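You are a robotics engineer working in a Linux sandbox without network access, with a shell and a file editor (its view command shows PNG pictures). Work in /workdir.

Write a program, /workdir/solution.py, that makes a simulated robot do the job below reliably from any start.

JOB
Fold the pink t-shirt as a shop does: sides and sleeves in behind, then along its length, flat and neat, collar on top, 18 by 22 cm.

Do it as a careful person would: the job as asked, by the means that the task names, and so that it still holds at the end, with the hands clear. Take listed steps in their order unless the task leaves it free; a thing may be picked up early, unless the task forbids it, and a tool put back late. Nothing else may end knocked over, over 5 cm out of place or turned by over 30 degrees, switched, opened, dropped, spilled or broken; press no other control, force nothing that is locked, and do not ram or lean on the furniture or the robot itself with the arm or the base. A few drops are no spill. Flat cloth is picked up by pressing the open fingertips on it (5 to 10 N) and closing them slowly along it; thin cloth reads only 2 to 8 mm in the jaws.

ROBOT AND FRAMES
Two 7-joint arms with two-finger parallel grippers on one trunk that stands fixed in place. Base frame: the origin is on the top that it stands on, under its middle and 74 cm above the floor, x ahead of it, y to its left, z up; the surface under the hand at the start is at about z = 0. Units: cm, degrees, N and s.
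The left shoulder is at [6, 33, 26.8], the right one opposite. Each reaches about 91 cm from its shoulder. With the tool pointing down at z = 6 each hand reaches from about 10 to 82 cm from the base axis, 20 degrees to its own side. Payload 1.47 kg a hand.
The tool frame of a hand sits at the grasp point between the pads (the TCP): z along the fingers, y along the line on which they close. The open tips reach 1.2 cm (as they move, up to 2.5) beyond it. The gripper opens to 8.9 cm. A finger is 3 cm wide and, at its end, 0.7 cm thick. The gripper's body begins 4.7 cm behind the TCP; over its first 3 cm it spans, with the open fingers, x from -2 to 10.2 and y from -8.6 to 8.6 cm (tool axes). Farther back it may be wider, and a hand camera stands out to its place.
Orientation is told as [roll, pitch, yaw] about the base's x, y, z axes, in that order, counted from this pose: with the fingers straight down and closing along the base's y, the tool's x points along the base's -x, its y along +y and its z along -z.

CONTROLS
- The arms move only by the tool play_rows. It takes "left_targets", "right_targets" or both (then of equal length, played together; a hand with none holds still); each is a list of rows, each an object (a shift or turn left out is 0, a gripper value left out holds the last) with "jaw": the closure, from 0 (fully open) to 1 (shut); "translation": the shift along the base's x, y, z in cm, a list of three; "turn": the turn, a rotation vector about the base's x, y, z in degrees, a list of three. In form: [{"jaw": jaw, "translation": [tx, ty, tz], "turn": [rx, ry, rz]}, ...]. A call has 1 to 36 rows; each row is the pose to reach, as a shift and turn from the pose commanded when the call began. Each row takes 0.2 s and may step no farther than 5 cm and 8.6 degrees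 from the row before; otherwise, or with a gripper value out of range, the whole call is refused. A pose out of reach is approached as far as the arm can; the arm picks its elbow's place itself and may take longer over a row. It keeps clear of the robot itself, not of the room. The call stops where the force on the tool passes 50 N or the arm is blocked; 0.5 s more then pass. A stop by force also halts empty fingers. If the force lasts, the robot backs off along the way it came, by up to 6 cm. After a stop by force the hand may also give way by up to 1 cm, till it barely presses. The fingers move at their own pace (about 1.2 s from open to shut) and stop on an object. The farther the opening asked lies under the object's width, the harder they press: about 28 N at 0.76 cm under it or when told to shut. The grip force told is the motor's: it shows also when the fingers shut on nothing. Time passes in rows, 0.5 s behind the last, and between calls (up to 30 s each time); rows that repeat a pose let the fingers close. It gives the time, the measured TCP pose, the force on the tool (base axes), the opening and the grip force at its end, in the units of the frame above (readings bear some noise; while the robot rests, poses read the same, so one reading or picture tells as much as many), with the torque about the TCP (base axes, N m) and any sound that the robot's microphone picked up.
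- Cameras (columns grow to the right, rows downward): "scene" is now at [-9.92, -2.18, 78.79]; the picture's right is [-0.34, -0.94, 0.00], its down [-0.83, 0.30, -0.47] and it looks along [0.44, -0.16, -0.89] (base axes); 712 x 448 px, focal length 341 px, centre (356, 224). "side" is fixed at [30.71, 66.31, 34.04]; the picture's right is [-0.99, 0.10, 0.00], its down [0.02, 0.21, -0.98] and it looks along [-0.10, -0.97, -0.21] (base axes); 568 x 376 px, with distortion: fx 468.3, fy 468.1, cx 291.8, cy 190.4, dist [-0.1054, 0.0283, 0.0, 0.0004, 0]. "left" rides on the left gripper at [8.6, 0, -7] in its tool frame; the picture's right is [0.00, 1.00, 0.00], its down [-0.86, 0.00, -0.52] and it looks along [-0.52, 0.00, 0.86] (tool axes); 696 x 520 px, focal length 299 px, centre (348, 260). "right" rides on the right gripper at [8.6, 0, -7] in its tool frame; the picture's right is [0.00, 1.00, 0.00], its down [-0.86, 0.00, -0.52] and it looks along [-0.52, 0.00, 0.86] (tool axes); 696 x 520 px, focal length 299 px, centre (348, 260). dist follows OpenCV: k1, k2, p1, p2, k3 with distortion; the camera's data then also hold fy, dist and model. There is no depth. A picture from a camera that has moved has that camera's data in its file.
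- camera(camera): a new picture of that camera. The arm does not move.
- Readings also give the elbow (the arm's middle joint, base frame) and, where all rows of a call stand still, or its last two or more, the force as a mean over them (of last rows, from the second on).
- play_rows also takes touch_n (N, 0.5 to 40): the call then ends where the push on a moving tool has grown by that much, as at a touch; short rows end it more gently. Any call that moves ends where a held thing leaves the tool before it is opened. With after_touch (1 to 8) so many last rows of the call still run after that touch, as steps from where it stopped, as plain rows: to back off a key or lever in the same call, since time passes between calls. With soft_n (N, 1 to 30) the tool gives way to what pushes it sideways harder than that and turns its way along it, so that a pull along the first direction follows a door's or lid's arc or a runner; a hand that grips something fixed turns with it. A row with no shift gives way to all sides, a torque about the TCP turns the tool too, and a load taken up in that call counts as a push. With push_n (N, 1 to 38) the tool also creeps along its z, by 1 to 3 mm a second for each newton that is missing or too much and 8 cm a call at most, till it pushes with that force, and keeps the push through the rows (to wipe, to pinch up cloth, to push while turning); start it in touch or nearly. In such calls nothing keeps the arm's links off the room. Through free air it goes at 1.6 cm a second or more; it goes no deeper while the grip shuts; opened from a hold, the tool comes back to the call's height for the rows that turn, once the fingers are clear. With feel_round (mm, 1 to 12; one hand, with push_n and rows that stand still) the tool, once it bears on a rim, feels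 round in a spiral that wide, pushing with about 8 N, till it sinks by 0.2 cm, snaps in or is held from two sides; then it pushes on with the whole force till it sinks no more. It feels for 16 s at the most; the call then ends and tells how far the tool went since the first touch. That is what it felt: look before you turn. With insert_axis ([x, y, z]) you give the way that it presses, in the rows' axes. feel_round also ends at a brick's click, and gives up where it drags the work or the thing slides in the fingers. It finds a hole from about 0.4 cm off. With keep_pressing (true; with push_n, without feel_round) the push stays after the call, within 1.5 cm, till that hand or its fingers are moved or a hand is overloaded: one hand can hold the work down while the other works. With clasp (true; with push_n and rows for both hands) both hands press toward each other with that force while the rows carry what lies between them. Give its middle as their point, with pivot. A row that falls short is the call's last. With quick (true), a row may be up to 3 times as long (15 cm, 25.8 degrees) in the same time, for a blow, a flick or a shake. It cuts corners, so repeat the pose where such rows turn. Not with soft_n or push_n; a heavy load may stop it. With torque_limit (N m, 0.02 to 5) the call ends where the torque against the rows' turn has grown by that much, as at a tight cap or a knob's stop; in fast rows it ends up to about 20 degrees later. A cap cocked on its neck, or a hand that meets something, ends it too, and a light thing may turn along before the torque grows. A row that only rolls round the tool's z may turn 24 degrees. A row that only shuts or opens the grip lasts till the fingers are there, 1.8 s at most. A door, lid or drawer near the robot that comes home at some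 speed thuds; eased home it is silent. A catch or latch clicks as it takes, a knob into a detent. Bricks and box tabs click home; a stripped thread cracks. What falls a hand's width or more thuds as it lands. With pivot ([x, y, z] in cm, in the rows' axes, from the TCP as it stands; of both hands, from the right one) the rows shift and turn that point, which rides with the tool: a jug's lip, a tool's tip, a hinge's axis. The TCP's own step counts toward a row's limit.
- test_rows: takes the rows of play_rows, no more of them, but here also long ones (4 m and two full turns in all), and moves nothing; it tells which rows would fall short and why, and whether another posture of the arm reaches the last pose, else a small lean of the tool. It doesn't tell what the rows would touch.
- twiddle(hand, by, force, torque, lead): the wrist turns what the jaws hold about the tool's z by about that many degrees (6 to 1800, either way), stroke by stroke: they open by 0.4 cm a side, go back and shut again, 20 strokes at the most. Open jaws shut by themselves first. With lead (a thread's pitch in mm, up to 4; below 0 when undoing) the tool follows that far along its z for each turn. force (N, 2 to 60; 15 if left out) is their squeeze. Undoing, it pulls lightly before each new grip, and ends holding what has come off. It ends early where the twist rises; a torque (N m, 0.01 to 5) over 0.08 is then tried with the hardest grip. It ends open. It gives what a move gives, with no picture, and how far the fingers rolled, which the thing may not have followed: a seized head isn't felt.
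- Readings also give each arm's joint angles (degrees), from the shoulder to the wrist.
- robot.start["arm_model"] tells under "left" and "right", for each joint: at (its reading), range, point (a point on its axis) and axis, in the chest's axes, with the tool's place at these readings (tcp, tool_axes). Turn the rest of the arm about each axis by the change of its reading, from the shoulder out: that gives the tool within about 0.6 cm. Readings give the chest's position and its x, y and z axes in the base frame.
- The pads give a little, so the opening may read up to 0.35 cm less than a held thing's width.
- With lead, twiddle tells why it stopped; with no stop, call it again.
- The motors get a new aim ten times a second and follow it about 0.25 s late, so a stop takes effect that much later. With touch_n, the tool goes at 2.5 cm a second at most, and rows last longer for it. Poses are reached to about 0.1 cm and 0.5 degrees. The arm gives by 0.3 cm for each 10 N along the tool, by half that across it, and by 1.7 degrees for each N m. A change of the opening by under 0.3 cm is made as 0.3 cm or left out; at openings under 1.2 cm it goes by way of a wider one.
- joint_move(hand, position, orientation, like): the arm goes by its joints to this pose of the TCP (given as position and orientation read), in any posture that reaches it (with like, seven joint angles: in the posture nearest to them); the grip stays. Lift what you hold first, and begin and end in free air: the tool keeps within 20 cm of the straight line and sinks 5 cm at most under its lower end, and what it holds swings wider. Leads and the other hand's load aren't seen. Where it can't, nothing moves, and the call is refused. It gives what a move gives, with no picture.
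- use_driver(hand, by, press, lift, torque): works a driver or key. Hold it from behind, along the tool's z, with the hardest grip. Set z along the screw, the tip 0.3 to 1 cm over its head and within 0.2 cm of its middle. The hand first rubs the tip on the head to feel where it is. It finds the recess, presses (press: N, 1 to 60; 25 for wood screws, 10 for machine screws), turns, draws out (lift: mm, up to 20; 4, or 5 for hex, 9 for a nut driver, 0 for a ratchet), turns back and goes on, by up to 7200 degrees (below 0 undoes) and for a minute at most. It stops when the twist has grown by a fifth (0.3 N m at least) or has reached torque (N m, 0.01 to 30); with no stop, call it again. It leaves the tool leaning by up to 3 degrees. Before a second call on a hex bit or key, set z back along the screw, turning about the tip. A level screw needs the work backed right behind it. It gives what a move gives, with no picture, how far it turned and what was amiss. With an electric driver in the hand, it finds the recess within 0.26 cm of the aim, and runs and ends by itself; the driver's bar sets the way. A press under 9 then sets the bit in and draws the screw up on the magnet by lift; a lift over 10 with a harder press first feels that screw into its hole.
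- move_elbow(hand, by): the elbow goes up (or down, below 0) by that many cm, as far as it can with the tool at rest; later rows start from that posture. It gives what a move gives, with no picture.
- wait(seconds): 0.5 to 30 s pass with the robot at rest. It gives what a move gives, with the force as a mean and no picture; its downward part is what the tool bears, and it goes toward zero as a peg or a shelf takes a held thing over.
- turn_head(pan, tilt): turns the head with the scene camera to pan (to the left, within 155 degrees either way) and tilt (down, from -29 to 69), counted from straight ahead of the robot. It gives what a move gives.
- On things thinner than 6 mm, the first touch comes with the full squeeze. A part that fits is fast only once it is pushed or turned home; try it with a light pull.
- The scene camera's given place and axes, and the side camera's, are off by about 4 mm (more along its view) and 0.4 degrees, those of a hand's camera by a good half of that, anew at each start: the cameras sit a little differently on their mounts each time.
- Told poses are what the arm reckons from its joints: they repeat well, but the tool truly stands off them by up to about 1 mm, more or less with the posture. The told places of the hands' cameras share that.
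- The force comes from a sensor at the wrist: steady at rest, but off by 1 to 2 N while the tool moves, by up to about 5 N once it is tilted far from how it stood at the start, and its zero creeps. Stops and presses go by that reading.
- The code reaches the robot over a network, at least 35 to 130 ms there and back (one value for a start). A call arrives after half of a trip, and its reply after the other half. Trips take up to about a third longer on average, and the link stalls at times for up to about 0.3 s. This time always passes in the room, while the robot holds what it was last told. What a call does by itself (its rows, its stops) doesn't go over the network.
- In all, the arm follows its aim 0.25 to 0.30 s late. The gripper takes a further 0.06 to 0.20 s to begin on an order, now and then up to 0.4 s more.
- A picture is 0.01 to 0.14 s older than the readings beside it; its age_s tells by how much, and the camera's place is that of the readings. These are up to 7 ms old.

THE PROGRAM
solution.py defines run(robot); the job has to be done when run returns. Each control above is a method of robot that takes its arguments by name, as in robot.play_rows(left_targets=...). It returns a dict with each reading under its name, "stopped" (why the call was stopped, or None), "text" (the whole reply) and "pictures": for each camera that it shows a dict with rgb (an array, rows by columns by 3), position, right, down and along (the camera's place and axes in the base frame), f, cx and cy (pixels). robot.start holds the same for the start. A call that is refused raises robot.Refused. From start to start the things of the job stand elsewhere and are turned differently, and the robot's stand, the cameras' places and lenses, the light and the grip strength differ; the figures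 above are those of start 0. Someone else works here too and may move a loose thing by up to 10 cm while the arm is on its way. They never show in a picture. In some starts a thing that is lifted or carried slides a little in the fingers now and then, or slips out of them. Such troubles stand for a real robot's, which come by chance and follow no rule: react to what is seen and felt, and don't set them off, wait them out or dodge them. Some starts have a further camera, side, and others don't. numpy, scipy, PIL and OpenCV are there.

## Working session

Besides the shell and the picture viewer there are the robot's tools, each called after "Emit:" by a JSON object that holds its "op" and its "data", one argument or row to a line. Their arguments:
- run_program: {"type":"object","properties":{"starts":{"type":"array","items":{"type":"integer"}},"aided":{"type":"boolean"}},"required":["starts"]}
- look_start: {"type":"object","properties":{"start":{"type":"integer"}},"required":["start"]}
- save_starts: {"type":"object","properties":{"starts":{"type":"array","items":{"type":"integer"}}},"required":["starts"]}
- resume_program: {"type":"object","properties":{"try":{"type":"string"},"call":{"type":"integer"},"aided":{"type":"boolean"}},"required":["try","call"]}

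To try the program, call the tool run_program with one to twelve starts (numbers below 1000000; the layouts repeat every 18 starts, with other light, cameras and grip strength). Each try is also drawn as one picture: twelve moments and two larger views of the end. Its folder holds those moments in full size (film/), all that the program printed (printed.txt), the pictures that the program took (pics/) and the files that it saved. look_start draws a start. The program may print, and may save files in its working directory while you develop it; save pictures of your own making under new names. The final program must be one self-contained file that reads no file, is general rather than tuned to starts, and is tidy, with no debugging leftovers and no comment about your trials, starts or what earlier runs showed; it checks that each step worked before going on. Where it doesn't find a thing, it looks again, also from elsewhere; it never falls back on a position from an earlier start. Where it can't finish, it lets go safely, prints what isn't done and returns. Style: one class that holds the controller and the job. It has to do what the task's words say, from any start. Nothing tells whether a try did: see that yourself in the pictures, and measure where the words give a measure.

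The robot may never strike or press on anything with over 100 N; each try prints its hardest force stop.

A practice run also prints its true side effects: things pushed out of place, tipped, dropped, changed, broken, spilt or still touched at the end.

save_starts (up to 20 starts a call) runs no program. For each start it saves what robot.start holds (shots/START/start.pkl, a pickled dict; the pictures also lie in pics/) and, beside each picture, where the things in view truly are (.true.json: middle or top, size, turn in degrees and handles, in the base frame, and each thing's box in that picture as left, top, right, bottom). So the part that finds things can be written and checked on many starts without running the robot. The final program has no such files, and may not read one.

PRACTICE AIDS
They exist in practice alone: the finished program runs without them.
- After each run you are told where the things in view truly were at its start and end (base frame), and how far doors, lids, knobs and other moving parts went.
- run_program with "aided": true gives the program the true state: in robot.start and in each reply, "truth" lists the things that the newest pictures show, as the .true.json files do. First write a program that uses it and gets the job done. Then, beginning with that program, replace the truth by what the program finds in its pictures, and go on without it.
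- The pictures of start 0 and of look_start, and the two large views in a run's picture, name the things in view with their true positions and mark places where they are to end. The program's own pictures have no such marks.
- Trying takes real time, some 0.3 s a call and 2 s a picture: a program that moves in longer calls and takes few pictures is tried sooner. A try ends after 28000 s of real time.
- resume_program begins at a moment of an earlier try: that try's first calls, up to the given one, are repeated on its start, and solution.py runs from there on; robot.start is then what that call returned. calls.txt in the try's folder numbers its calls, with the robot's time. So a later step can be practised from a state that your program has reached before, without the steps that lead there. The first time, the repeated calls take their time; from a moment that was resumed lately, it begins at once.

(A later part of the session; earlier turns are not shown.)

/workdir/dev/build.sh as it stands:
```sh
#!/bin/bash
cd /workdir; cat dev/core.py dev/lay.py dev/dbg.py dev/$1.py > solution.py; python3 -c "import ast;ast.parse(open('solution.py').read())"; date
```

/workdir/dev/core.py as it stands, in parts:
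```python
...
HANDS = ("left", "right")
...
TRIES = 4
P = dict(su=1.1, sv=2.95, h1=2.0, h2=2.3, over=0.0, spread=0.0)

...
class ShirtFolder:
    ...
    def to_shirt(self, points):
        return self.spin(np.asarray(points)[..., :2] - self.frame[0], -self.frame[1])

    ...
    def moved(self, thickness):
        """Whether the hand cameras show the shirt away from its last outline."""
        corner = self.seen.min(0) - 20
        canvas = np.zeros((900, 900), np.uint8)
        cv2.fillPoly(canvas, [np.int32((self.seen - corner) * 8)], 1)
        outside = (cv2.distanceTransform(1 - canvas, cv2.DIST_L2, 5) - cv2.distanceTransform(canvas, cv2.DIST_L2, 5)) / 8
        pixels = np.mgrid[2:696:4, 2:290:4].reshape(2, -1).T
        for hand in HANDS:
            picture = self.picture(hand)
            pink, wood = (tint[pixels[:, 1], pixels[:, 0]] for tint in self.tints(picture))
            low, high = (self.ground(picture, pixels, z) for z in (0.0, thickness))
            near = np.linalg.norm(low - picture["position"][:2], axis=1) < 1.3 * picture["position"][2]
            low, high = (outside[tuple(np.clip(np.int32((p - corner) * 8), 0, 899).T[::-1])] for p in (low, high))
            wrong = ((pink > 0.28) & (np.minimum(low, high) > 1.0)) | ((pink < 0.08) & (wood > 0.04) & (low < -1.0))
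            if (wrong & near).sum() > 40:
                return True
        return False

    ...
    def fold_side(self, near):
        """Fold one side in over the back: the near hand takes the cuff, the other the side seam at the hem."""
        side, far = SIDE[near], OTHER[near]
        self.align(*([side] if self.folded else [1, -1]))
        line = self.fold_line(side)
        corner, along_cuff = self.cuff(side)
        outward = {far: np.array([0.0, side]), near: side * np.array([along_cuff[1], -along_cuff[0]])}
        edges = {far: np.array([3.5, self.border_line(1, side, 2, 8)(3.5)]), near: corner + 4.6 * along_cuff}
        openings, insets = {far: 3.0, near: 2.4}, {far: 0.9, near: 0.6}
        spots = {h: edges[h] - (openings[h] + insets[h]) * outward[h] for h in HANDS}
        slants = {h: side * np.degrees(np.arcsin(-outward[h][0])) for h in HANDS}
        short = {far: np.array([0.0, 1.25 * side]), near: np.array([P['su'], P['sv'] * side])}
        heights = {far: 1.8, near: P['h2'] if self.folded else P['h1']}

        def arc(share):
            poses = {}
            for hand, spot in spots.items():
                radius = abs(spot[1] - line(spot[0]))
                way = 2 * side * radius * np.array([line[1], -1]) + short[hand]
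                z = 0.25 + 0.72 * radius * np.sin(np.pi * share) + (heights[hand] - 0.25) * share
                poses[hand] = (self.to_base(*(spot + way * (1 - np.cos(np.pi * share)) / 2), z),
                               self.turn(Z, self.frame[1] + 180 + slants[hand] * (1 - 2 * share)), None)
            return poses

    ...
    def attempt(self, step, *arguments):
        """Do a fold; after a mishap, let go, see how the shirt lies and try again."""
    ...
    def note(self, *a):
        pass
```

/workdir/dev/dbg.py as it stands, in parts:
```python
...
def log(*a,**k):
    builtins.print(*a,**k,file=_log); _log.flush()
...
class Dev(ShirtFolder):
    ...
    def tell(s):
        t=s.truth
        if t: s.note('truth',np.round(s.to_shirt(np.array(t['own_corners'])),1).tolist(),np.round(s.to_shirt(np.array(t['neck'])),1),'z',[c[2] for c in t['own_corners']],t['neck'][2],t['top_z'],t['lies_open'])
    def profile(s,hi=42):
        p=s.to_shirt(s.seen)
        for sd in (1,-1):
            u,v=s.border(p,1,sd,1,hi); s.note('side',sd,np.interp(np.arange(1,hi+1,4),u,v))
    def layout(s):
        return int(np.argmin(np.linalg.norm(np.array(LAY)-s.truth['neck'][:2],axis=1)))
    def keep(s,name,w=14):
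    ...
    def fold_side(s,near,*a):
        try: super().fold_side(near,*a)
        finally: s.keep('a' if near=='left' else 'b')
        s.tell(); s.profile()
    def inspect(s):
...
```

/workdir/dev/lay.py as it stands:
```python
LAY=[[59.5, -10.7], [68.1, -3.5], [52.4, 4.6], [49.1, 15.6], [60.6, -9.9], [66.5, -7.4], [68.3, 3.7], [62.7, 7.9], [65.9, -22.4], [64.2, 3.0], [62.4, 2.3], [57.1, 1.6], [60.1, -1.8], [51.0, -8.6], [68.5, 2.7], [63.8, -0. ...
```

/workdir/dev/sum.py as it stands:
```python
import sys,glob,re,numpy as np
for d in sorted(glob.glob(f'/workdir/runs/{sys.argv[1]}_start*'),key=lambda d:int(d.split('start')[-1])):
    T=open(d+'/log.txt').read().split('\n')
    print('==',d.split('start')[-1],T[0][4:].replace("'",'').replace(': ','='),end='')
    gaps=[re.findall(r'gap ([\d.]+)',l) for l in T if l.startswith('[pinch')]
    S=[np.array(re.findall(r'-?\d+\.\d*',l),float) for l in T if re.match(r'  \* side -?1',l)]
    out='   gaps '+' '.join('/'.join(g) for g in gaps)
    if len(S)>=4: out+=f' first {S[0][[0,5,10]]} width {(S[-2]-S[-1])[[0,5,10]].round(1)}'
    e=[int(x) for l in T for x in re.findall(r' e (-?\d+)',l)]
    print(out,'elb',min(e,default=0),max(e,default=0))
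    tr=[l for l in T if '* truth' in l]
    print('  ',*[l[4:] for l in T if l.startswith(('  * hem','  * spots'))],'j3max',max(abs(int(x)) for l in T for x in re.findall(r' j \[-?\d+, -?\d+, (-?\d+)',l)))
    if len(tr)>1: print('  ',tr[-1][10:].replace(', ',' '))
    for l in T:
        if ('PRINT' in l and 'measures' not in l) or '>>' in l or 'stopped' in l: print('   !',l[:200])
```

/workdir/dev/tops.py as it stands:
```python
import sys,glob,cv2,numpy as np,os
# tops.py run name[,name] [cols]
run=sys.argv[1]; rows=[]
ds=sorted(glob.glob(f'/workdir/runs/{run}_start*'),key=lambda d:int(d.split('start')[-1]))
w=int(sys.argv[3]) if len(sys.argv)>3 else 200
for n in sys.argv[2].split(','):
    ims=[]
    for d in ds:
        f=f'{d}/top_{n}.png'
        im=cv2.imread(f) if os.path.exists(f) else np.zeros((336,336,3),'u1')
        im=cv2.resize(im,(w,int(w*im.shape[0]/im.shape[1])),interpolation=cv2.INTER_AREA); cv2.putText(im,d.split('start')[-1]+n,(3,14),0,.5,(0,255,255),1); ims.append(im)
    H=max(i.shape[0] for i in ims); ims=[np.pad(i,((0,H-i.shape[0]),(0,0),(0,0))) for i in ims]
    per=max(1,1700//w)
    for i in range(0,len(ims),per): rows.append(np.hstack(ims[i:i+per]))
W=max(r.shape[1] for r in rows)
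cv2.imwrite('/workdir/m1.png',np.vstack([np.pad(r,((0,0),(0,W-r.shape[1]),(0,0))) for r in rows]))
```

View /workdir/m1.png

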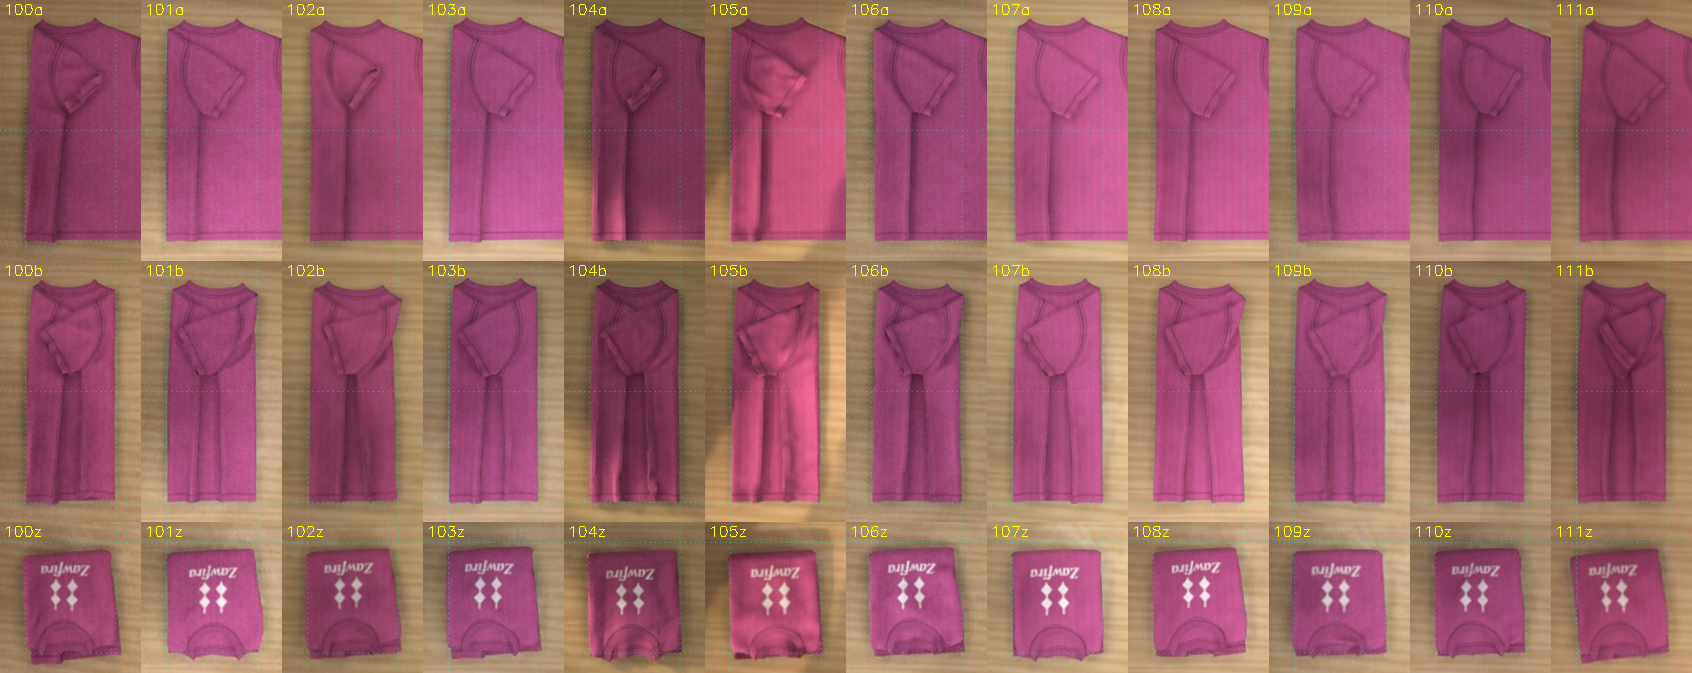

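```bash
cd /workdir; python3 - <<'E'
s=open('dev/core.py').read()
s=s.replace("z = 0.25 + 0.72 * radius","z = 0.25 + (P['arc'] if hand == near else 0.72) * radius")
s=s.replace("corner + 4.6 * along_cuff","corner + P['along'] * along_cuff")
s=s.replace("""            for hand in HANDS:
                self.attempt(self.fold_side, hand)""","""            for hand in HANDS[::P['order']]:
                self.attempt(self.fold_side, hand)""")
s=s.replace("over=0.0, spread=0.0)","over=1.0, spread=0.15, arc=0.72, along=4.6, order=1)")
open('dev/core.py','w').write(s)
s=open('dev/dbg.py').read()
s=s.replace("finally: s.keep('a' if near=='left' else 'b')","finally: s.keep(name)")
s=s.replace("        try: super().fold_side(near,*a)","        name='b' if s.folded else 'a'\n        try: super().fold_side(near,*a)")
s=s.replace("        s.tell(); s.profile()","""        s.tell(); s.profile(); p=s.to_shirt(s.seen)
        if name=='b': s.note('tops',*[p[np.argmax(p@[1,k])] for k in (1.5,.2,-.2,-1.5)])""")
open('dev/dbg.py','w').write(s)
s=open('dev/sum.py').read()
s=s.replace("('  * hem','  * spots')","('  * hem','  * tops')")
open('dev/sum.py','w').write(s)
E
cat > dev/e12.py <<'E'
def run(robot):
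    s=Dev(robot); k=(s.layout()-4)%18
    a=[dict(arc=.88),dict(arc=1.0),dict(order=-1),dict(arc=.8,along=3.4)][k//3]
    P.update(a); log('  *',a); s.run()
E
dev/build.sh e12
```

```text
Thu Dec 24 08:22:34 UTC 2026
```

Emit:
{"op": "run_program", "data": {
  "starts": [112,113,114,115,116,117,118,119,120,121,122,123],
  "aided": true
}}

```text
start 112: the program ran to its end; ended at 159 s after 96 calls; force stops 0; side effects: none; picture: runs/019_start112/film.png
truly, at the start (base frame, cm): pink t-shirt middle [40.7, -6.0, 0.2], its own corners (two of the hem, then the upper outer ends) [[14.8, -17.9, 0.2], [21.1, 14.7, 0.2], [56.8, 16.6, 0.3], [47.2, -33.0, 0.3]], the middle of its top edge [60.6, -9.9, 0.2], 100% lying open
truly, at the end (base frame, cm): pink t-shirt middle [28.8, 2.1, 1.3], its own corners (two of the hem, then the upper outer ends) [[18.3, -3.6, 1.6], [16.1, 1.6, 1.9], [28.2, -3.9, 1.5], [29.9, 2.0, 0.5]], the middle of its top edge [19.7, 1.2, 1.2], 28% lying open
The packet measures 19.3 by 22.5 cm and fills 89% of that.

start 113: the program ran to its end; ended at 154 s after 96 calls; force stops 0; side effects: none; picture: runs/019_start113/film.png
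truly, at the start (base frame, cm): pink t-shirt middle [47.1, -1.7, 0.2], its own corners (two of the hem, then the upper outer ends) [[20.2, -11.1, 0.2], [29.6, 20.9, 0.2], [65.3, 19.3, 0.3], [50.9, -29.1, 0.3]], the middle of its top edge [66.5, -7.4, 0.2], 100% lying open
truly, at the end (base frame, cm): pink t-shirt middle [30.6, 1.0, 1.3], its own corners (two of the hem, then the upper outer ends) [[20.1, -0.4, 1.7], [20.2, 3.3, 1.2], [28.7, -6.2, 1.8], [31.4, 4.0, 1.8]], the middle of its top edge [21.0, 1.9, 0.8], 25% lying open
The packet measures 17.6 by 21.3 cm and fills 93% of that.

start 114: the program ran to its end; ended at 162 s after 96 calls; force stops 0; side effects: none; picture: runs/019_start114/film.png
truly, at the start (base frame, cm): pink t-shirt middle [48.2, 0.9, 0.2], its own corners (two of the hem, then the upper outer ends) [[27.6, -18.8, 0.2], [23.0, 14.2, 0.2], [56.1, 27.5, 0.3], [63.0, -22.5, 0.3]], the middle of its top edge [68.3, 3.7, 0.2], 100% lying open
truly, at the end (base frame, cm): pink t-shirt middle [30.7, 1.5, 1.3], its own corners (two of the hem, then the upper outer ends) [[19.8, -1.8, 1.6], [19.3, 3.0, 1.9], [28.9, -5.0, 1.6], [29.5, 5.3, 1.1]], the middle of its top edge [21.0, 1.6, 1.6], 27% lying open
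The packet measures 18.9 by 21.9 cm and fills 92% of that.

start 115: the program ran to its end; ended at 150 s after 96 calls; force stops 0; side effects: none; picture: runs/019_start115/film.png
truly, at the start (base frame, cm): pink t-shirt middle [43.1, 2.9, 0.2], its own corners (two of the hem, then the upper outer ends) [[24.8, -19.0, 0.2], [16.5, 13.2, 0.2], [47.9, 30.1, 0.3], [60.5, -18.7, 0.3]], the middle of its top edge [62.7, 7.9, 0.2], 100% lying open
truly, at the end (base frame, cm): pink t-shirt middle [30.4, 1.0, 1.3], its own corners (two of the hem, then the upper outer ends) [[19.4, -2.0, 2.5], [19.2, 2.1, 1.6], [27.0, -2.9, 1.3], [29.7, 6.7, 0.9]], the middle of its top edge [20.2, 0.5, 1.8], 26% lying open
The packet measures 18.0 by 21.4 cm and fills 95% of that.

start 116: the program ran to its end; ended at 153 s after 96 calls; force stops 0; side effects: none; picture: runs/019_start116/film.png
truly, at the start (base frame, cm): pink t-shirt middle [46.9, -15.5, 0.2], its own corners (two of the hem, then the upper outer ends) [[19.4, -23.3, 0.2], [30.8, 8.0, 0.2], [66.3, 4.3, 0.3], [49.0, -43.1, 0.4]], the middle of its top edge [65.9, -22.4, 0.2], 100% lying open
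truly, at the end (base frame, cm): pink t-shirt middle [30.3, 0.4, 1.3], its own corners (two of the hem, then the upper outer ends) [[19.7, -1.6, 1.7], [19.7, 2.4, 1.8], [27.4, -6.2, 1.9], [33.2, 1.0, 1.9]], the middle of its top edge [20.2, -0.1, 1.7], 26% lying open
The packet measures 18.5 by 21.2 cm and fills 92% of that.

start 117: the program ran to its end; ended at 158 s after 96 calls; force stops 0; side effects: none; picture: runs/019_start117/film.png
truly, at the start (base frame, cm): pink t-shirt middle [44.4, -1.5, 0.2], its own corners (two of the hem, then the upper outer ends) [[25.5, -22.8, 0.2], [18.1, 9.7, 0.2], [50.1, 25.7, 0.3], [61.1, -23.6, 0.3]], the middle of its top edge [64.2, 3.0, 0.2], 100% lying open
truly, at the end (base frame, cm): pink t-shirt middle [29.8, 0.8, 1.3], its own corners (two of the hem, then the upper outer ends) [[19.6, -1.6, 1.8], [19.3, 2.9, 1.7], [27.0, -5.4, 1.8], [29.7, 4.6, 0.9]], the middle of its top edge [19.3, 0.4, 1.8], 25% lying open
The packet measures 18.6 by 21.7 cm and fills 90% of that.

start 118: the program ran to its end; ended at 154 s after 96 calls; force stops 0; side effects: none; picture: runs/019_start118/film.png
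truly, at the start (base frame, cm): pink t-shirt middle [42.1, 2.0, 0.2], its own corners (two of the hem, then the upper outer ends) [[19.2, -14.9, 0.2], [18.8, 18.4, 0.2], [53.3, 27.4, 0.3], [53.8, -23.0, 0.2]], the middle of its top edge [62.4, 2.3, 0.2], 100% lying open
truly, at the end (base frame, cm): pink t-shirt middle [29.3, 1.6, 1.2], its own corners (two of the hem, then the upper outer ends) [[19.1, -1.3, 2.1], [18.3, 2.9, 1.8], [27.6, -3.6, 0.9], [25.2, 6.2, 1.5]], the middle of its top edge [19.0, 1.7, 1.8], 26% lying open
The packet measures 19.0 by 21.7 cm and fills 91% of that.

start 119: the program ran to its end; ended at 159 s after 96 calls; force stops 0; side effects: none; picture: runs/019_start119/film.png
truly, at the start (base frame, cm): pink t-shirt middle [37.1, -1.7, 0.2], its own corners (two of the hem, then the upper outer ends) [[16.9, -21.9, 0.2], [11.6, 11.0, 0.2], [44.4, 25.1, 0.3], [52.5, -24.7, 0.3]], the middle of its top edge [57.1, 1.6, 0.2], 100% lying open
truly, at the end (base frame, cm): pink t-shirt middle [24.8, 0.9, 1.2], its own corners (two of the hem, then the upper outer ends) [[14.8, -1.5, 1.2], [14.6, 4.1, 1.5], [22.6, -3.8, 0.9], [21.3, 6.2, 1.8]], the middle of its top edge [14.3, 0.3, 1.2], 27% lying open
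The packet measures 19.1 by 22.1 cm and fills 91% of that.

start 120: the program ran to its end; ended at 156 s after 96 calls; force stops 0; side effects: none; picture: runs/019_start120/film.png
truly, at the start (base frame, cm): pink t-shirt middle [40.2, 2.2, 0.2], its own corners (two of the hem, then the upper outer ends) [[14.3, -9.7, 0.2], [20.7, 23.0, 0.2], [56.4, 24.7, 0.3], [46.6, -24.8, 0.3]], the middle of its top edge [60.1, -1.8, 0.2], 100% lying open
truly, at the end (base frame, cm): pink t-shirt middle [30.1, 1.6, 1.2], its own corners (two of the hem, then the upper outer ends) [[20.1, -0.9, 1.5], [19.6, 5.6, 1.1], [30.5, -3.4, 1.0], [27.6, 7.3, 1.4]], the middle of its top edge [19.3, 2.4, 0.8], 27% lying open
The packet measures 18.6 by 21.5 cm and fills 93% of that.

start 121: the program ran to its end; ended at 151 s after 96 calls; force stops 0; side effects: none; picture: runs/019_start121/film.png
truly, at the start (base frame, cm): pink t-shirt middle [30.8, -6.7, 0.2], its own corners (two of the hem, then the upper outer ends) [[6.2, -21.0, 0.2], [9.4, 12.1, 0.2], [44.7, 17.4, 0.3], [39.8, -32.9, 0.3]], the middle of its top edge [51.0, -8.6, 0.2], 100% lying open
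truly, at the end (base frame, cm): pink t-shirt middle [29.1, 1.1, 1.2], its own corners (two of the hem, then the upper outer ends) [[18.4, -0.8, 1.9], [18.3, 3.0, 1.8], [27.4, -5.7, 1.7], [29.1, 4.2, 1.0]], the middle of its top edge [18.8, 1.3, 1.6], 26% lying open
The packet measures 18.0 by 21.4 cm and fills 94% of that.

start 122: the program ran to its end; ended at 160 s after 96 calls; force stops 0; side effects: none; picture: runs/019_start122/film.png
truly, at the start (base frame, cm): pink t-shirt middle [48.2, 1.8, 0.2], its own corners (two of the hem, then the upper outer ends) [[25.8, -15.8, 0.2], [24.4, 17.4, 0.2], [58.6, 27.5, 0.3], [60.7, -22.8, 0.2]], the middle of its top edge [68.5, 2.7, 0.2], 100% lying open
truly, at the end (base frame, cm): pink t-shirt middle [30.8, 1.4, 1.3], its own corners (two of the hem, then the upper outer ends) [[20.7, -0.2, 1.8], [20.5, 3.0, 1.4], [27.7, -4.3, 1.6], [31.8, 3.7, 1.6]], the middle of its top edge [20.3, 2.2, 1.8], 25% lying open
The packet measures 17.9 by 21.8 cm and fills 94% of that.

start 123: the program ran to its end; ended at 161 s after 96 calls; force stops 0; side effects: none; picture: runs/019_start123/film.png
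truly, at the start (base frame, cm): pink t-shirt middle [44.6, -7.1, 0.2], its own corners (two of the hem, then the upper outer ends) [[28.0, -30.3, 0.2], [17.3, 1.2, 0.2], [47.4, 20.5, 0.3], [63.5, -27.3, 0.3]], the middle of its top edge [63.8, -0.6, 0.2], 100% lying open
truly, at the end (base frame, cm): pink t-shirt middle [30.1, 0.7, 1.2], its own corners (two of the hem, then the upper outer ends) [[19.4, -1.7, 1.8], [19.1, 2.6, 1.7], [27.3, -5.7, 1.9], [30.9, 3.4, 1.7]], the middle of its top edge [20.3, 0.8, 1.3], 25% lying open
The packet measures 18.2 by 21.1 cm and fills 94% of that.
```

```bash
cd /workdir; python3 dev/sum.py 019; python3 dev/tops.py 019 a,b,z 141
```

```text
== 112 {arc=0.88}   gaps 0.43/0.43 0.43/0.39 0.35/0.43 first [9.2 8.4 8.4] width [17.7 16.9 15.8] elb -36 39
   tops [42.1  7.7] [43.7  5.1] [42.9 -5.7] [ 38.9 -10.4] hem [-1.2 -0.8] [-2.  17.9] j3max 25
   [[-1.1 -3.7] [-2.8 1.7] [8.7 -5.1] [11.0 0.6]] [0.8 0.9] z [1.6 1.9 1.5 0.5] 1.2 3.4 0.28
== 113 {arc=0.88}   gaps 0.43/0.43 0.4/0.4 0.4/0.28 first [8.7 8.4 8. ] width [17.2 16.9 16.4] elb -36 39
   tops [42.7  7.2] [44.   5.3] [43.7 -5.5] [41.8 -8.7] hem [0.2 0.1] [-0.4 16.9] j3max 30
   [[-0.0 -1.6] [0.1 2.1] [8.7 -7.3] [11.2 2.9]] [0.9 0.7] z [1.7 1.2 1.8 1.8] 0.8 3.6 0.25
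== 114 {arc=0.88}   gaps 0.44/0.4 0.48/0.4 0.36/0.44 first [9.1 8.5 8.3] width [17.7 17.  17.1] elb -35 39
   tops [42.7  7.2] [44.2  4.7] [43.4 -6.2] [40.7 -9.8] hem [-0.4 -0.3] [-0.4 17. ] j3max 21
   [[-0.5 -2.9] [-1.0 1.9] [8.5 -6.2] [9.2 4.1]] [0.7 0.5] z [1.6 1.9 1.6 1.1] 1.6 3.0 0.27
== 115 {arc=1.0}   gaps 0.45/0.38 0.49/0.45 0.32/0.38 first [8.6 8.4 8.6] width [17.3 16.8 16.8] elb -36 38
   tops [43.1  6.6] [44.5  4.1] [43.4 -6.7] [41.2 -9.6] hem [-0.3  0.1] [ 0.  16.8] j3max 27
   [[-0.6 -2.5] [-0.7 1.6] [7.0 -3.6] [9.9 6.0]] [ 0.3 -0. ] z [2.5 1.6 1.3 0.9] 1.8 3.1 0.26
== 116 {arc=1.0}   gaps 0.44/0.4 0.44/0.33 0.36/0.33 first [8.8 8.3 8.9] width [17.4 16.6 16.6] elb -36 38
   tops [41.9  7. ] [43.6  3.9] [43.  -6.8] [41.2 -9.3] hem [-0.4 -0.2] [-0.1 17.2] j3max 25
   [[-0.6 -2.2] [-0.5 1.8] [7.0 -7.0] [12.9 0.0]] [-0.1 -0.7] z [1.7 1.8 1.9 1.9] 1.7 3.5 0.26
== 117 {arc=1.0}   gaps 0.41/0.43 0.41/0.35 0.41/0.35 first [8.8 8.3 9.1] width [17.6 16.8 16.7] elb -37 38
   tops [41.  9.] [43.   5.8] [43.1 -5.1] [41.4 -7.7] hem [-0.3 -0.2] [ 0.3 17.4] j3max 24
   [[-0.5 -2.4] [-0.7 2.1] [6.8 -6.3] [9.7 3.6]] [-0.8 -0.4] z [1.8 1.7 1.8 0.9] 1.8 3.3 0.25
== 118 {order=-1}   gaps 0.48/0.44 0.48/0.44 0.44/0.44 first [16.5 16.5 13. ] width [17.4 17.3 17.8] elb -36 39
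   tops [42.6  8.2] [44.4  5.5] [44.1 -5.4] [41.5 -9.2] hem [ 0.1 -0.1] [-0.6 17.1] j3max 22
   [[-0.5 -2.3] [-1.3 1.9] [8.0 -4.6] [5.6 5.2]] [-0.6  0.7] z [2.1 1.8 0.9 1.5] 1.8 3.4 0.26
== 119 {order=-1}   gaps 0.41/0.36 0.43/0.43 0.36/0.36 first [16.6 16.6 13.6] width [17.9 17.6 17.2] elb -38 39
   tops [42.4  8.8] [44.5  5.4] [44.6 -5.5] [43.1 -8. ] hem [0.2 0.2] [-0.2 18.4] j3max 29
   [[0.4 -2.2] [0.3 3.4] [8.2 -4.6] [7.0 5.4]] [-0.1 -0.4] z [1.2 1.5 0.9 1.8] 1.2 2.9 0.27
== 120 {order=-1}   gaps 0.43/0.37 0.37/0.53 0.4/0.37 first [16.5 16.5 12.3] width [17.9 17.4 16.5] elb -36 39
   tops [42.2  8.5] [43.8  6.4] [44.3 -4.4] [42.6 -7.4] hem [-0.  -0.3] [ 0.  18.4] j3max 32
   [[0.4 -2.5] [-0.3 3.9] [10.9 -4.7] [7.6 5.9]] [-0.5  0.7] z [1.5 1.1 1.0 1.4] 0.8 3.1 0.27
== 121 {arc=0.8, along=3.4}   gaps 0.4/0.4 0.43/0.4 0.37/0.37 first [8.6 8.5 8.3] width [17.4 17.1 16.8] elb -38 39
   tops [43.1  7.4] [44.5  5.1] [44.3 -5.8] [42.4 -9. ] hem [ 0.2 -0.2] [-0.5 17. ] j3max 25
   [[-0.7 -2.0] [-0.9 1.8] [8.3 -6.8] [9.9 3.1]] [-0.4  0.1] z [1.9 1.8 1.7 1.0] 1.6 3.2 0.26
== 122 {arc=0.8, along=3.4}   gaps 0.4/0.4 0.43/0.43 0.47/0.28 first [8.5 8.6 7.9] width [17.2 17.3 16.7] elb -36 39
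   tops [43.4  6.9] [44.8  5.1] [44.5 -5.7] [42.5 -9.1] hem [0.3 0.2] [ 0.2 17. ] j3max 29
   [[0.7 -1.6] [0.4 1.6] [7.7 -5.7] [11.7 2.4]] [0.2 0.8] z [1.8 1.4 1.6 1.6] 1.8 3.5 0.25
== 123 {arc=0.8, along=3.4}   gaps 0.38/0.45 0.38/0.48 0.45/0.45 first [8.5 8.3 8.7] width [17.4 17.  17.2] elb -36 38
   tops [42.3  8. ] [44.   5.1] [43.9 -5.7] [42.  -8.8] hem [-0.1  0.1] [ 0.3 16.9] j3max 21
   [[-0.6 -2.3] [-0.8 2.0] [7.2 -6.4] [11.0 2.7]] [0.3 0.2] z [1.8 1.7 1.9 1.7] 1.3 3.4 0.25
```

View /workdir/m1.png

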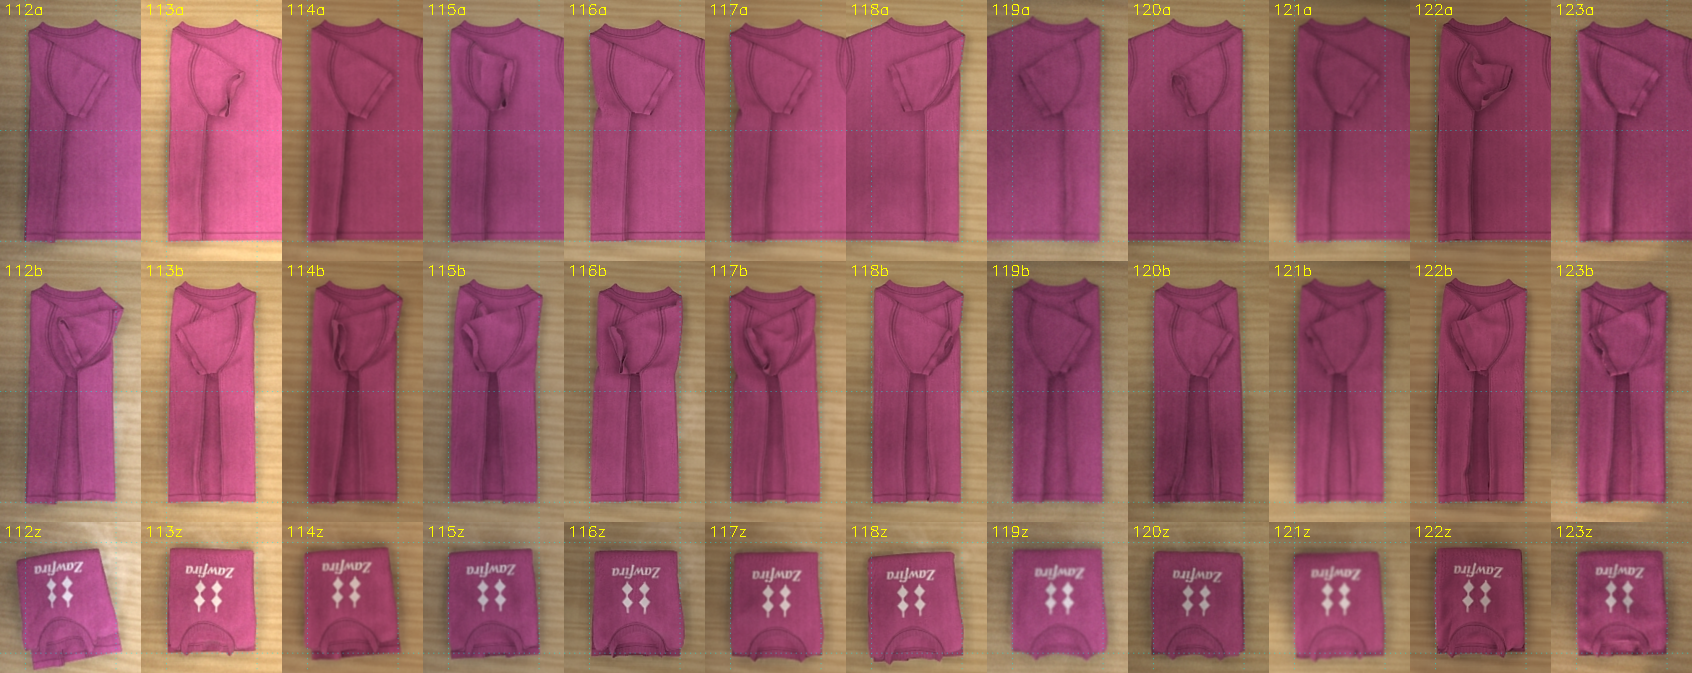

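```bash
cd /workdir; cat > dev/e12.py <<'E'
def run(robot):
    s=Dev(robot); k=(s.layout()-16)%18
    a=[dict(arc=.58),dict(arc=.58,along=3.6),dict(order=-1,arc=.62,along=4.0),dict(arc=.44,along=4.0)][k//3]
    P.update(a); log('  *',a); s.run()
E
dev/build.sh e12
```

```text
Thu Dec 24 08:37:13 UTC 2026
```

Emit:
{"op": "run_program", "data": {
  "starts": [124,125,126,127,128,129,130,131,132,133,134,135],
  "aided": true
}}

```text
start 124: the program ran to its end; ended at 154 s after 96 calls; force stops 0; side effects: none; picture: runs/020_start124/film.png
truly, at the start (base frame, cm): pink t-shirt middle [39.2, -3.8, 0.2], its own corners (two of the hem, then the upper outer ends) [[18.3, -23.2, 0.2], [14.1, 9.8, 0.2], [47.4, 22.7, 0.3], [53.8, -27.4, 0.3]], the middle of its top edge [59.3, -1.3, 0.2], 100% lying open
truly, at the end (base frame, cm): pink t-shirt middle [29.0, 0.7, 1.2], its own corners (two of the hem, then the upper outer ends) [[18.8, -4.2, 1.6], [18.2, 1.8, 1.6], [25.7, -2.8, 1.2], [27.7, 3.4, 1.0]], the middle of its top edge [18.6, 0.8, 1.4], 27% lying open
The packet measures 19.8 by 21.2 cm and fills 92% of that.

start 125: the program ran to its end; ended at 152 s after 96 calls; force stops 0; side effects: none; picture: runs/020_start125/film.png
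truly, at the start (base frame, cm): pink t-shirt middle [47.9, -4.6, 0.2], its own corners (two of the hem, then the upper outer ends) [[22.6, -17.7, 0.2], [27.4, 15.2, 0.2], [62.9, 18.7, 0.3], [55.6, -31.2, 0.3]], the middle of its top edge [68.0, -7.5, 0.2], 100% lying open
truly, at the end (base frame, cm): pink t-shirt middle [30.7, 0.7, 1.2], its own corners (two of the hem, then the upper outer ends) [[20.1, -2.5, 1.8], [21.2, 2.4, 1.7], [26.9, -4.6, 2.0], [33.3, 1.1, 0.8]], the middle of its top edge [20.4, 0.5, 0.7], 26% lying open
The packet measures 19.0 by 21.6 cm and fills 92% of that.

start 126: the program ran to its end; ended at 154 s after 96 calls; force stops 0; side effects: none; picture: runs/020_start126/film.png
truly, at the start (base frame, cm): pink t-shirt middle [39.4, -8.0, 0.2], its own corners (two of the hem, then the upper outer ends) [[14.2, -21.4, 0.2], [18.7, 11.6, 0.2], [54.2, 15.5, 0.3], [47.4, -34.5, 0.3]], the middle of its top edge [59.5, -10.7, 0.2], 100% lying open
truly, at the end (base frame, cm): pink t-shirt middle [29.4, 0.5, 1.2], its own corners (two of the hem, then the upper outer ends) [[19.0, -3.5, 1.1], [20.0, 2.8, 1.6], [25.6, -4.7, 1.4], [29.4, 2.4, 0.5]], the middle of its top edge [18.6, 0.5, 0.9], 26% lying open
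The packet measures 19.3 by 22.1 cm and fills 91% of that.

start 127: the program ran to its end; ended at 154 s after 96 calls; force stops 0; side effects: none; picture: runs/020_start127/film.png
truly, at the start (base frame, cm): pink t-shirt middle [47.9, -2.0, 0.2], its own corners (two of the hem, then the upper outer ends) [[23.6, -17.0, 0.2], [26.0, 16.2, 0.2], [61.2, 22.3, 0.3], [57.6, -28.0, 0.3]], the middle of its top edge [68.1, -3.5, 0.2], 100% lying open
truly, at the end (base frame, cm): pink t-shirt middle [29.2, 1.1, 1.2], its own corners (two of the hem, then the upper outer ends) [[19.1, -4.7, 2.0], [18.0, 1.4, 1.7], [26.8, -4.9, 2.1], [30.9, 3.6, 0.8]], the middle of its top edge [19.8, 0.5, 1.0], 27% lying open
The packet measures 19.3 by 21.4 cm and fills 95% of that.

start 128: the program ran to its end; ended at 152 s after 96 calls; force stops 0; side effects: none; picture: runs/020_start128/film.png
truly, at the start (base frame, cm): pink t-shirt middle [33.1, -1.6, 0.2], its own corners (two of the hem, then the upper outer ends) [[16.1, -24.5, 0.2], [6.0, 7.2, 0.2], [36.4, 25.9, 0.3], [51.7, -22.2, 0.3]], the middle of its top edge [52.4, 4.6, 0.2], 100% lying open
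truly, at the end (base frame, cm): pink t-shirt middle [24.3, 0.5, 1.2], its own corners (two of the hem, then the upper outer ends) [[13.5, -2.7, 1.6], [13.8, 2.5, 1.4], [21.4, -5.4, 1.5], [24.0, 4.7, 0.9]], the middle of its top edge [13.9, 0.5, 1.4], 27% lying open
The packet measures 18.5 by 21.6 cm and fills 95% of that.

start 129: the program ran to its end; ended at 155 s after 96 calls; force stops 0; side effects: none; picture: runs/020_start129/film.png
truly, at the start (base frame, cm): pink t-shirt middle [30.7, 7.2, 0.2], its own corners (two of the hem, then the upper outer ends) [[16.6, -17.6, 0.2], [2.7, 12.6, 0.2], [30.5, 34.9, 0.3], [51.6, -11.0, 0.2]], the middle of its top edge [49.1, 15.6, 0.2], 100% lying open
truly, at the end (base frame, cm): pink t-shirt middle [24.6, 0.8, 1.2], its own corners (two of the hem, then the upper outer ends) [[14.2, -3.1, 1.1], [15.1, 2.8, 1.5], [21.2, -4.8, 1.7], [24.8, 4.5, 0.8]], the middle of its top edge [13.8, 0.8, 0.9], 26% lying open
The packet measures 18.7 by 21.9 cm and fills 93% of that.

start 130: the program ran to its end; ended at 155 s after 96 calls; force stops 0; side effects: none; picture: runs/020_start130/film.png
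truly, at the start (base frame, cm): pink t-shirt middle [40.7, -6.0, 0.2], its own corners (two of the hem, then the upper outer ends) [[14.8, -17.9, 0.2], [21.1, 14.7, 0.2], [56.8, 16.6, 0.3], [47.2, -33.0, 0.3]], the middle of its top edge [60.6, -9.9, 0.2], 100% lying open
truly, at the end (base frame, cm): pink t-shirt middle [29.7, 1.7, 1.1], its own corners (two of the hem, then the upper outer ends) [[20.2, -1.4, 1.0], [19.5, 5.2, 1.1], [28.3, -2.7, 0.9], [25.8, 7.3, 1.5]], the middle of its top edge [18.8, 1.6, 0.8], 27% lying open
The packet measures 19.1 by 21.7 cm and fills 92% of that.

start 131: the program ran to its end; ended at 151 s after 96 calls; force stops 0; side effects: none; picture: runs/020_start131/film.png
truly, at the start (base frame, cm): pink t-shirt middle [47.1, -1.7, 0.2], its own corners (two of the hem, then the upper outer ends) [[20.2, -11.1, 0.2], [29.6, 20.9, 0.2], [65.3, 19.3, 0.3], [50.9, -29.1, 0.3]], the middle of its top edge [66.5, -7.4, 0.2], 100% lying open
truly, at the end (base frame, cm): pink t-shirt middle [30.1, 1.2, 1.3], its own corners (two of the hem, then the upper outer ends) [[19.0, -0.9, 1.6], [18.6, 2.8, 1.7], [32.9, 0.2, 0.5], [27.8, 6.4, 2.3]], the middle of its top edge [20.4, 2.1, 1.5], 27% lying open
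The packet measures 18.8 by 21.6 cm and fills 95% of that.

start 132: the program ran to its end; ended at 156 s after 96 calls; force stops 0; side effects: none; picture: runs/020_start132/film.png
truly, at the start (base frame, cm): pink t-shirt middle [48.2, 0.9, 0.2], its own corners (two of the hem, then the upper outer ends) [[27.6, -18.8, 0.2], [23.0, 14.2, 0.2], [56.1, 27.5, 0.3], [63.0, -22.5, 0.3]], the middle of its top edge [68.3, 3.7, 0.2], 100% lying open
truly, at the end (base frame, cm): pink t-shirt middle [30.6, 1.0, 1.2], its own corners (two of the hem, then the upper outer ends) [[20.4, -1.9, 1.3], [19.6, 3.5, 1.8], [28.6, -4.3, 0.9], [27.0, 6.1, 1.5]], the middle of its top edge [20.3, 1.6, 1.4], 26% lying open
The packet measures 18.8 by 21.9 cm and fills 92% of that.

start 133: the program ran to its end; ended at 154 s after 96 calls; force stops 0; side effects: none; picture: runs/020_start133/film.png
truly, at the start (base frame, cm): pink t-shirt middle [43.1, 2.9, 0.2], its own corners (two of the hem, then the upper outer ends) [[24.8, -19.0, 0.2], [16.5, 13.2, 0.2], [47.9, 30.1, 0.3], [60.5, -18.7, 0.3]], the middle of its top edge [62.7, 7.9, 0.2], 100% lying open
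truly, at the end (base frame, cm): pink t-shirt middle [30.8, 1.5, 1.2], its own corners (two of the hem, then the upper outer ends) [[19.8, -3.0, 1.4], [20.4, 2.7, 1.6], [27.5, -3.3, 2.3], [32.8, 3.0, 1.6]], the middle of its top edge [20.8, 0.6, 0.9], 27% lying open
The packet measures 19.5 by 21.5 cm and fills 91% of that.

start 134: the program ran to its end; ended at 162 s after 96 calls; force stops 0; side effects: none; picture: runs/020_start134/film.png
truly, at the start (base frame, cm): pink t-shirt middle [46.9, -15.5, 0.2], its own corners (two of the hem, then the upper outer ends) [[19.4, -23.3, 0.2], [30.8, 8.0, 0.2], [66.3, 4.3, 0.3], [49.0, -43.1, 0.4]], the middle of its top edge [65.9, -22.4, 0.2], 100% lying open
truly, at the end (base frame, cm): pink t-shirt middle [30.0, 0.7, 1.2], its own corners (two of the hem, then the upper outer ends) [[18.9, -2.5, 1.5], [19.2, 1.8, 1.6], [26.8, -4.1, 1.7], [30.7, 2.0, 0.5]], the middle of its top edge [20.2, -0.1, 1.1], 28% lying open
The packet measures 19.8 by 21.7 cm and fills 92% of that.

start 135: the program ran to its end; ended at 152 s after 96 calls; force stops 0; side effects: none; picture: runs/020_start135/film.png
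truly, at the start (base frame, cm): pink t-shirt middle [44.4, -1.5, 0.2], its own corners (two of the hem, then the upper outer ends) [[25.5, -22.8, 0.2], [18.1, 9.7, 0.2], [50.1, 25.7, 0.3], [61.1, -23.6, 0.3]], the middle of its top edge [64.2, 3.0, 0.2], 100% lying open
truly, at the end (base frame, cm): pink t-shirt middle [30.1, 0.6, 1.2], its own corners (two of the hem, then the upper outer ends) [[19.7, -3.9, 1.1], [20.2, 2.6, 1.6], [27.3, -4.6, 1.7], [31.3, 1.6, 1.1]], the middle of its top edge [19.6, 0.7, 1.1], 26% lying open
The packet measures 19.4 by 22.2 cm and fills 91% of that.
```

```bash
cd /workdir; python3 dev/sum.py 020; python3 dev/tops.py 020 a,b,z 141
```

```text
== 124 {arc=0.58}   gaps 0.43/0.4 0.49/0.43 0.36/0.43 first [8.3 8.4 8.5] width [17.9 17.8 17.9] elb -38 38
   tops [42.7  8. ] [44.3  5.4] [43.9 -5.4] [40.9 -9.6] hem [-0.5 -0.8] [-0.9 18.3] j3max 22
   [[-0.1 -4.1] [-0.4 1.9] [6.9 -3.0] [9.1 3.1]] [-0.1  0.9] z [1.6 1.6 1.2 1.0] 1.4 2.9 0.27
== 125 {arc=0.58}   gaps 0.35/0.48 0.4/0.44 0.44/0.35 first [8.2 8.5 9.2] width [17.7 17.9 18. ] elb -37 38
   tops [42.7  8.9] [44.7  5.4] [44.4 -5.5] [42.4 -8.6] hem [0.2 0.2] [ 0.3 18.1] j3max 22
   [[0.1 -3.1] [1.2 1.8] [6.9 -5.2] [13.3 0.5]] [ 0.4 -0.1] z [1.8 1.7 2.0 0.8] 0.7 3.3 0.26
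== 126 {arc=0.58}   gaps 0.44/0.44 0.4/0.44 0.44/0.33 first [8.5 8.5 9.1] width [18.4 17.9 17.9] elb -38 39
   tops [42.7  8.7] [44.6  5.4] [44.3 -5.5] [42.3 -8.8] hem [ 0.6 -0.2] [-0.2 18.7] j3max 27
   [[0.1 -4.1] [1.1 2.2] [6.7 -5.4] [10.5 1.7]] [-0.3 -0.1] z [1.1 1.6 1.4 0.5] 0.9 3.3 0.26
== 127 {arc=0.58, along=3.6}   gaps 0.4/0.48 0.4/0.36 0.36/0.36 first [8.4 8.5 8.8] width [17.9 17.7 17.7] elb -38 38
   tops [42.3  8.8] [44.2  5.6] [44.1 -5.2] [42.1 -8.6] hem [-0.7 -0.9] [-1.5 18.1] j3max 24
   [[-0.7 -4.5] [-1.3 1.7] [7.0 -5.3] [11.7 2.8]] [0.4 0.6] z [2.0 1.7 2.1 0.8] 1.0 3.0 0.27
== 128 {arc=0.58, along=3.6}   gaps 0.39/0.44 0.39/0.44 0.37/0.37 first [8.1 8.5 8.8] width [17.9 17.8 17.6] elb -38 40
   tops [42.9  8.6] [44.7  5.4] [44.5 -5.5] [42.5 -8.5] hem [-0.   0.1] [-0.1 17.4] j3max 29
   [[-0.4 -3.3] [-0.0 1.9] [7.5 -6.0] [10.2 4.0]] [ 0.1 -0.1] z [1.6 1.4 1.5 0.9] 1.4 3.2 0.27
== 129 {arc=0.58, along=3.6}   gaps 0.44/0.44 0.41/0.44 0.44/0.53 first [8.2 8.7 8.8] width [18.  18.1 17.3] elb -39 40
   tops [43.2  8.2] [44.9  5.1] [44.7 -5.8] [42.7 -8.6] hem [0.4 0.1] [-0.  17.6] j3max 30
   [[0.4 -3.8] [1.4 2.1] [7.4 -5.6] [11.1 3.7]] [0.1 0.1] z [1.1 1.5 1.7 0.8] 0.9 3.4 0.26
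== 130 {order=-1, arc=0.62, along=4.0}   gaps 0.4/0.43 0.43/0.4 0.36/0.36 first [16.6 16.6 13.1] width [18.1 17.8 17.8] elb -37 39
   tops [42.4  8.5] [44.4  5.2] [44.5 -5.7] [42.7 -8.9] hem [-0.2  0.1] [-0.6 18.6] j3max 23
   [[0.9 -2.8] [0.2 3.8] [9.0 -4.0] [6.5 5.9]] [-0.5  0.2] z [1.0 1.1 0.9 1.5] 0.8 3.1 0.27
== 131 {order=-1, arc=0.62, along=4.0}   gaps 0.4/0.43 0.43/0.47 0.37/0.4 first [16.5 16.5 12.8] width [17.5 17.6 17.2] elb -37 38
   tops [42.4  8.8] [44.1  6.1] [44.4 -4.7] [42.7 -8. ] hem [-0.3  0. ] [-1.1 17. ] j3max 22
   [[-1.0 -2.0] [-1.4 1.7] [12.9 -0.6] [7.7 5.5]] [0.4 1.1] z [1.6 1.7 0.5 2.3] 1.5 3.2 0.27
== 132 {order=-1, arc=0.62, along=4.0}   gaps 0.41/0.48 0.41/0.48 0.36/0.36 first [16.6 16.7 13.7] width [18.1 17.5 17.5] elb -37 38
   tops [43.   8.5] [44.6  5.8] [44.8 -5.1] [42.8 -8.5] hem [-0.  -0.1] [-0.3 17.8] j3max 20
   [[0.2 -2.6] [-0.6 2.8] [8.4 -5.0] [6.8 5.4]] [0.1 0.9] z [1.3 1.8 0.9 1.5] 1.4 3.4 0.26
== 133 {arc=0.44, along=4.0}   gaps 0.47/0.35 0.43/0.43 0.39/0.35 first [8.  8.7 9.5] width [17.6 17.6 18.3] elb -37 39
   tops [42.5  8.6] [44.5  4.8] [43.9 -6. ] [41.3 -9.2] hem [-0.  -0.1] [ 0.1 18. ] j3max 23
   [[-0.0 -3.9] [0.7 1.8] [7.7 -4.3] [13.1 1.9]] [ 1.1 -0.3] z [1.4 1.6 2.3 1.6] 0.9 3.3 0.27
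== 134 {arc=0.44, along=4.0}   gaps 0.38/0.38 0.45/0.35 0.35/0.35 first [8.1 9.1 9.6] width [17.5 17.7 18.1] elb -37 38
   tops [42.5  7.8] [44.6  3.8] [43.7 -7.1] [41.3 -9.9] hem [-0.2  0.1] [ 0.5 17.4] j3max 23
   [[-0.9 -2.6] [-0.4 1.6] [6.9 -4.6] [11.1 1.2]] [ 0.5 -0.3] z [1.5 1.6 1.7 0.5] 1.1 3.0 0.28
== 135 {arc=0.44, along=4.0}   gaps 0.32/0.43 0.43/0.4 0.32/0.29 first [8.2 8.7 9.1] width [18.6 18.2 17.8] elb -38 38
   tops [43.3  8.5] [45.1  5.1] [44.8 -5.9] [42.8 -8.9] hem [0.3 0.1] [-0.3 18.4] j3max 21
   [[-0.0 -4.1] [0.6 2.3] [7.6 -5.0] [11.7 1.1]] [-0.   0.5] z [1.1 1.6 1.7 1.1] 1.1 3.2 0.26
```

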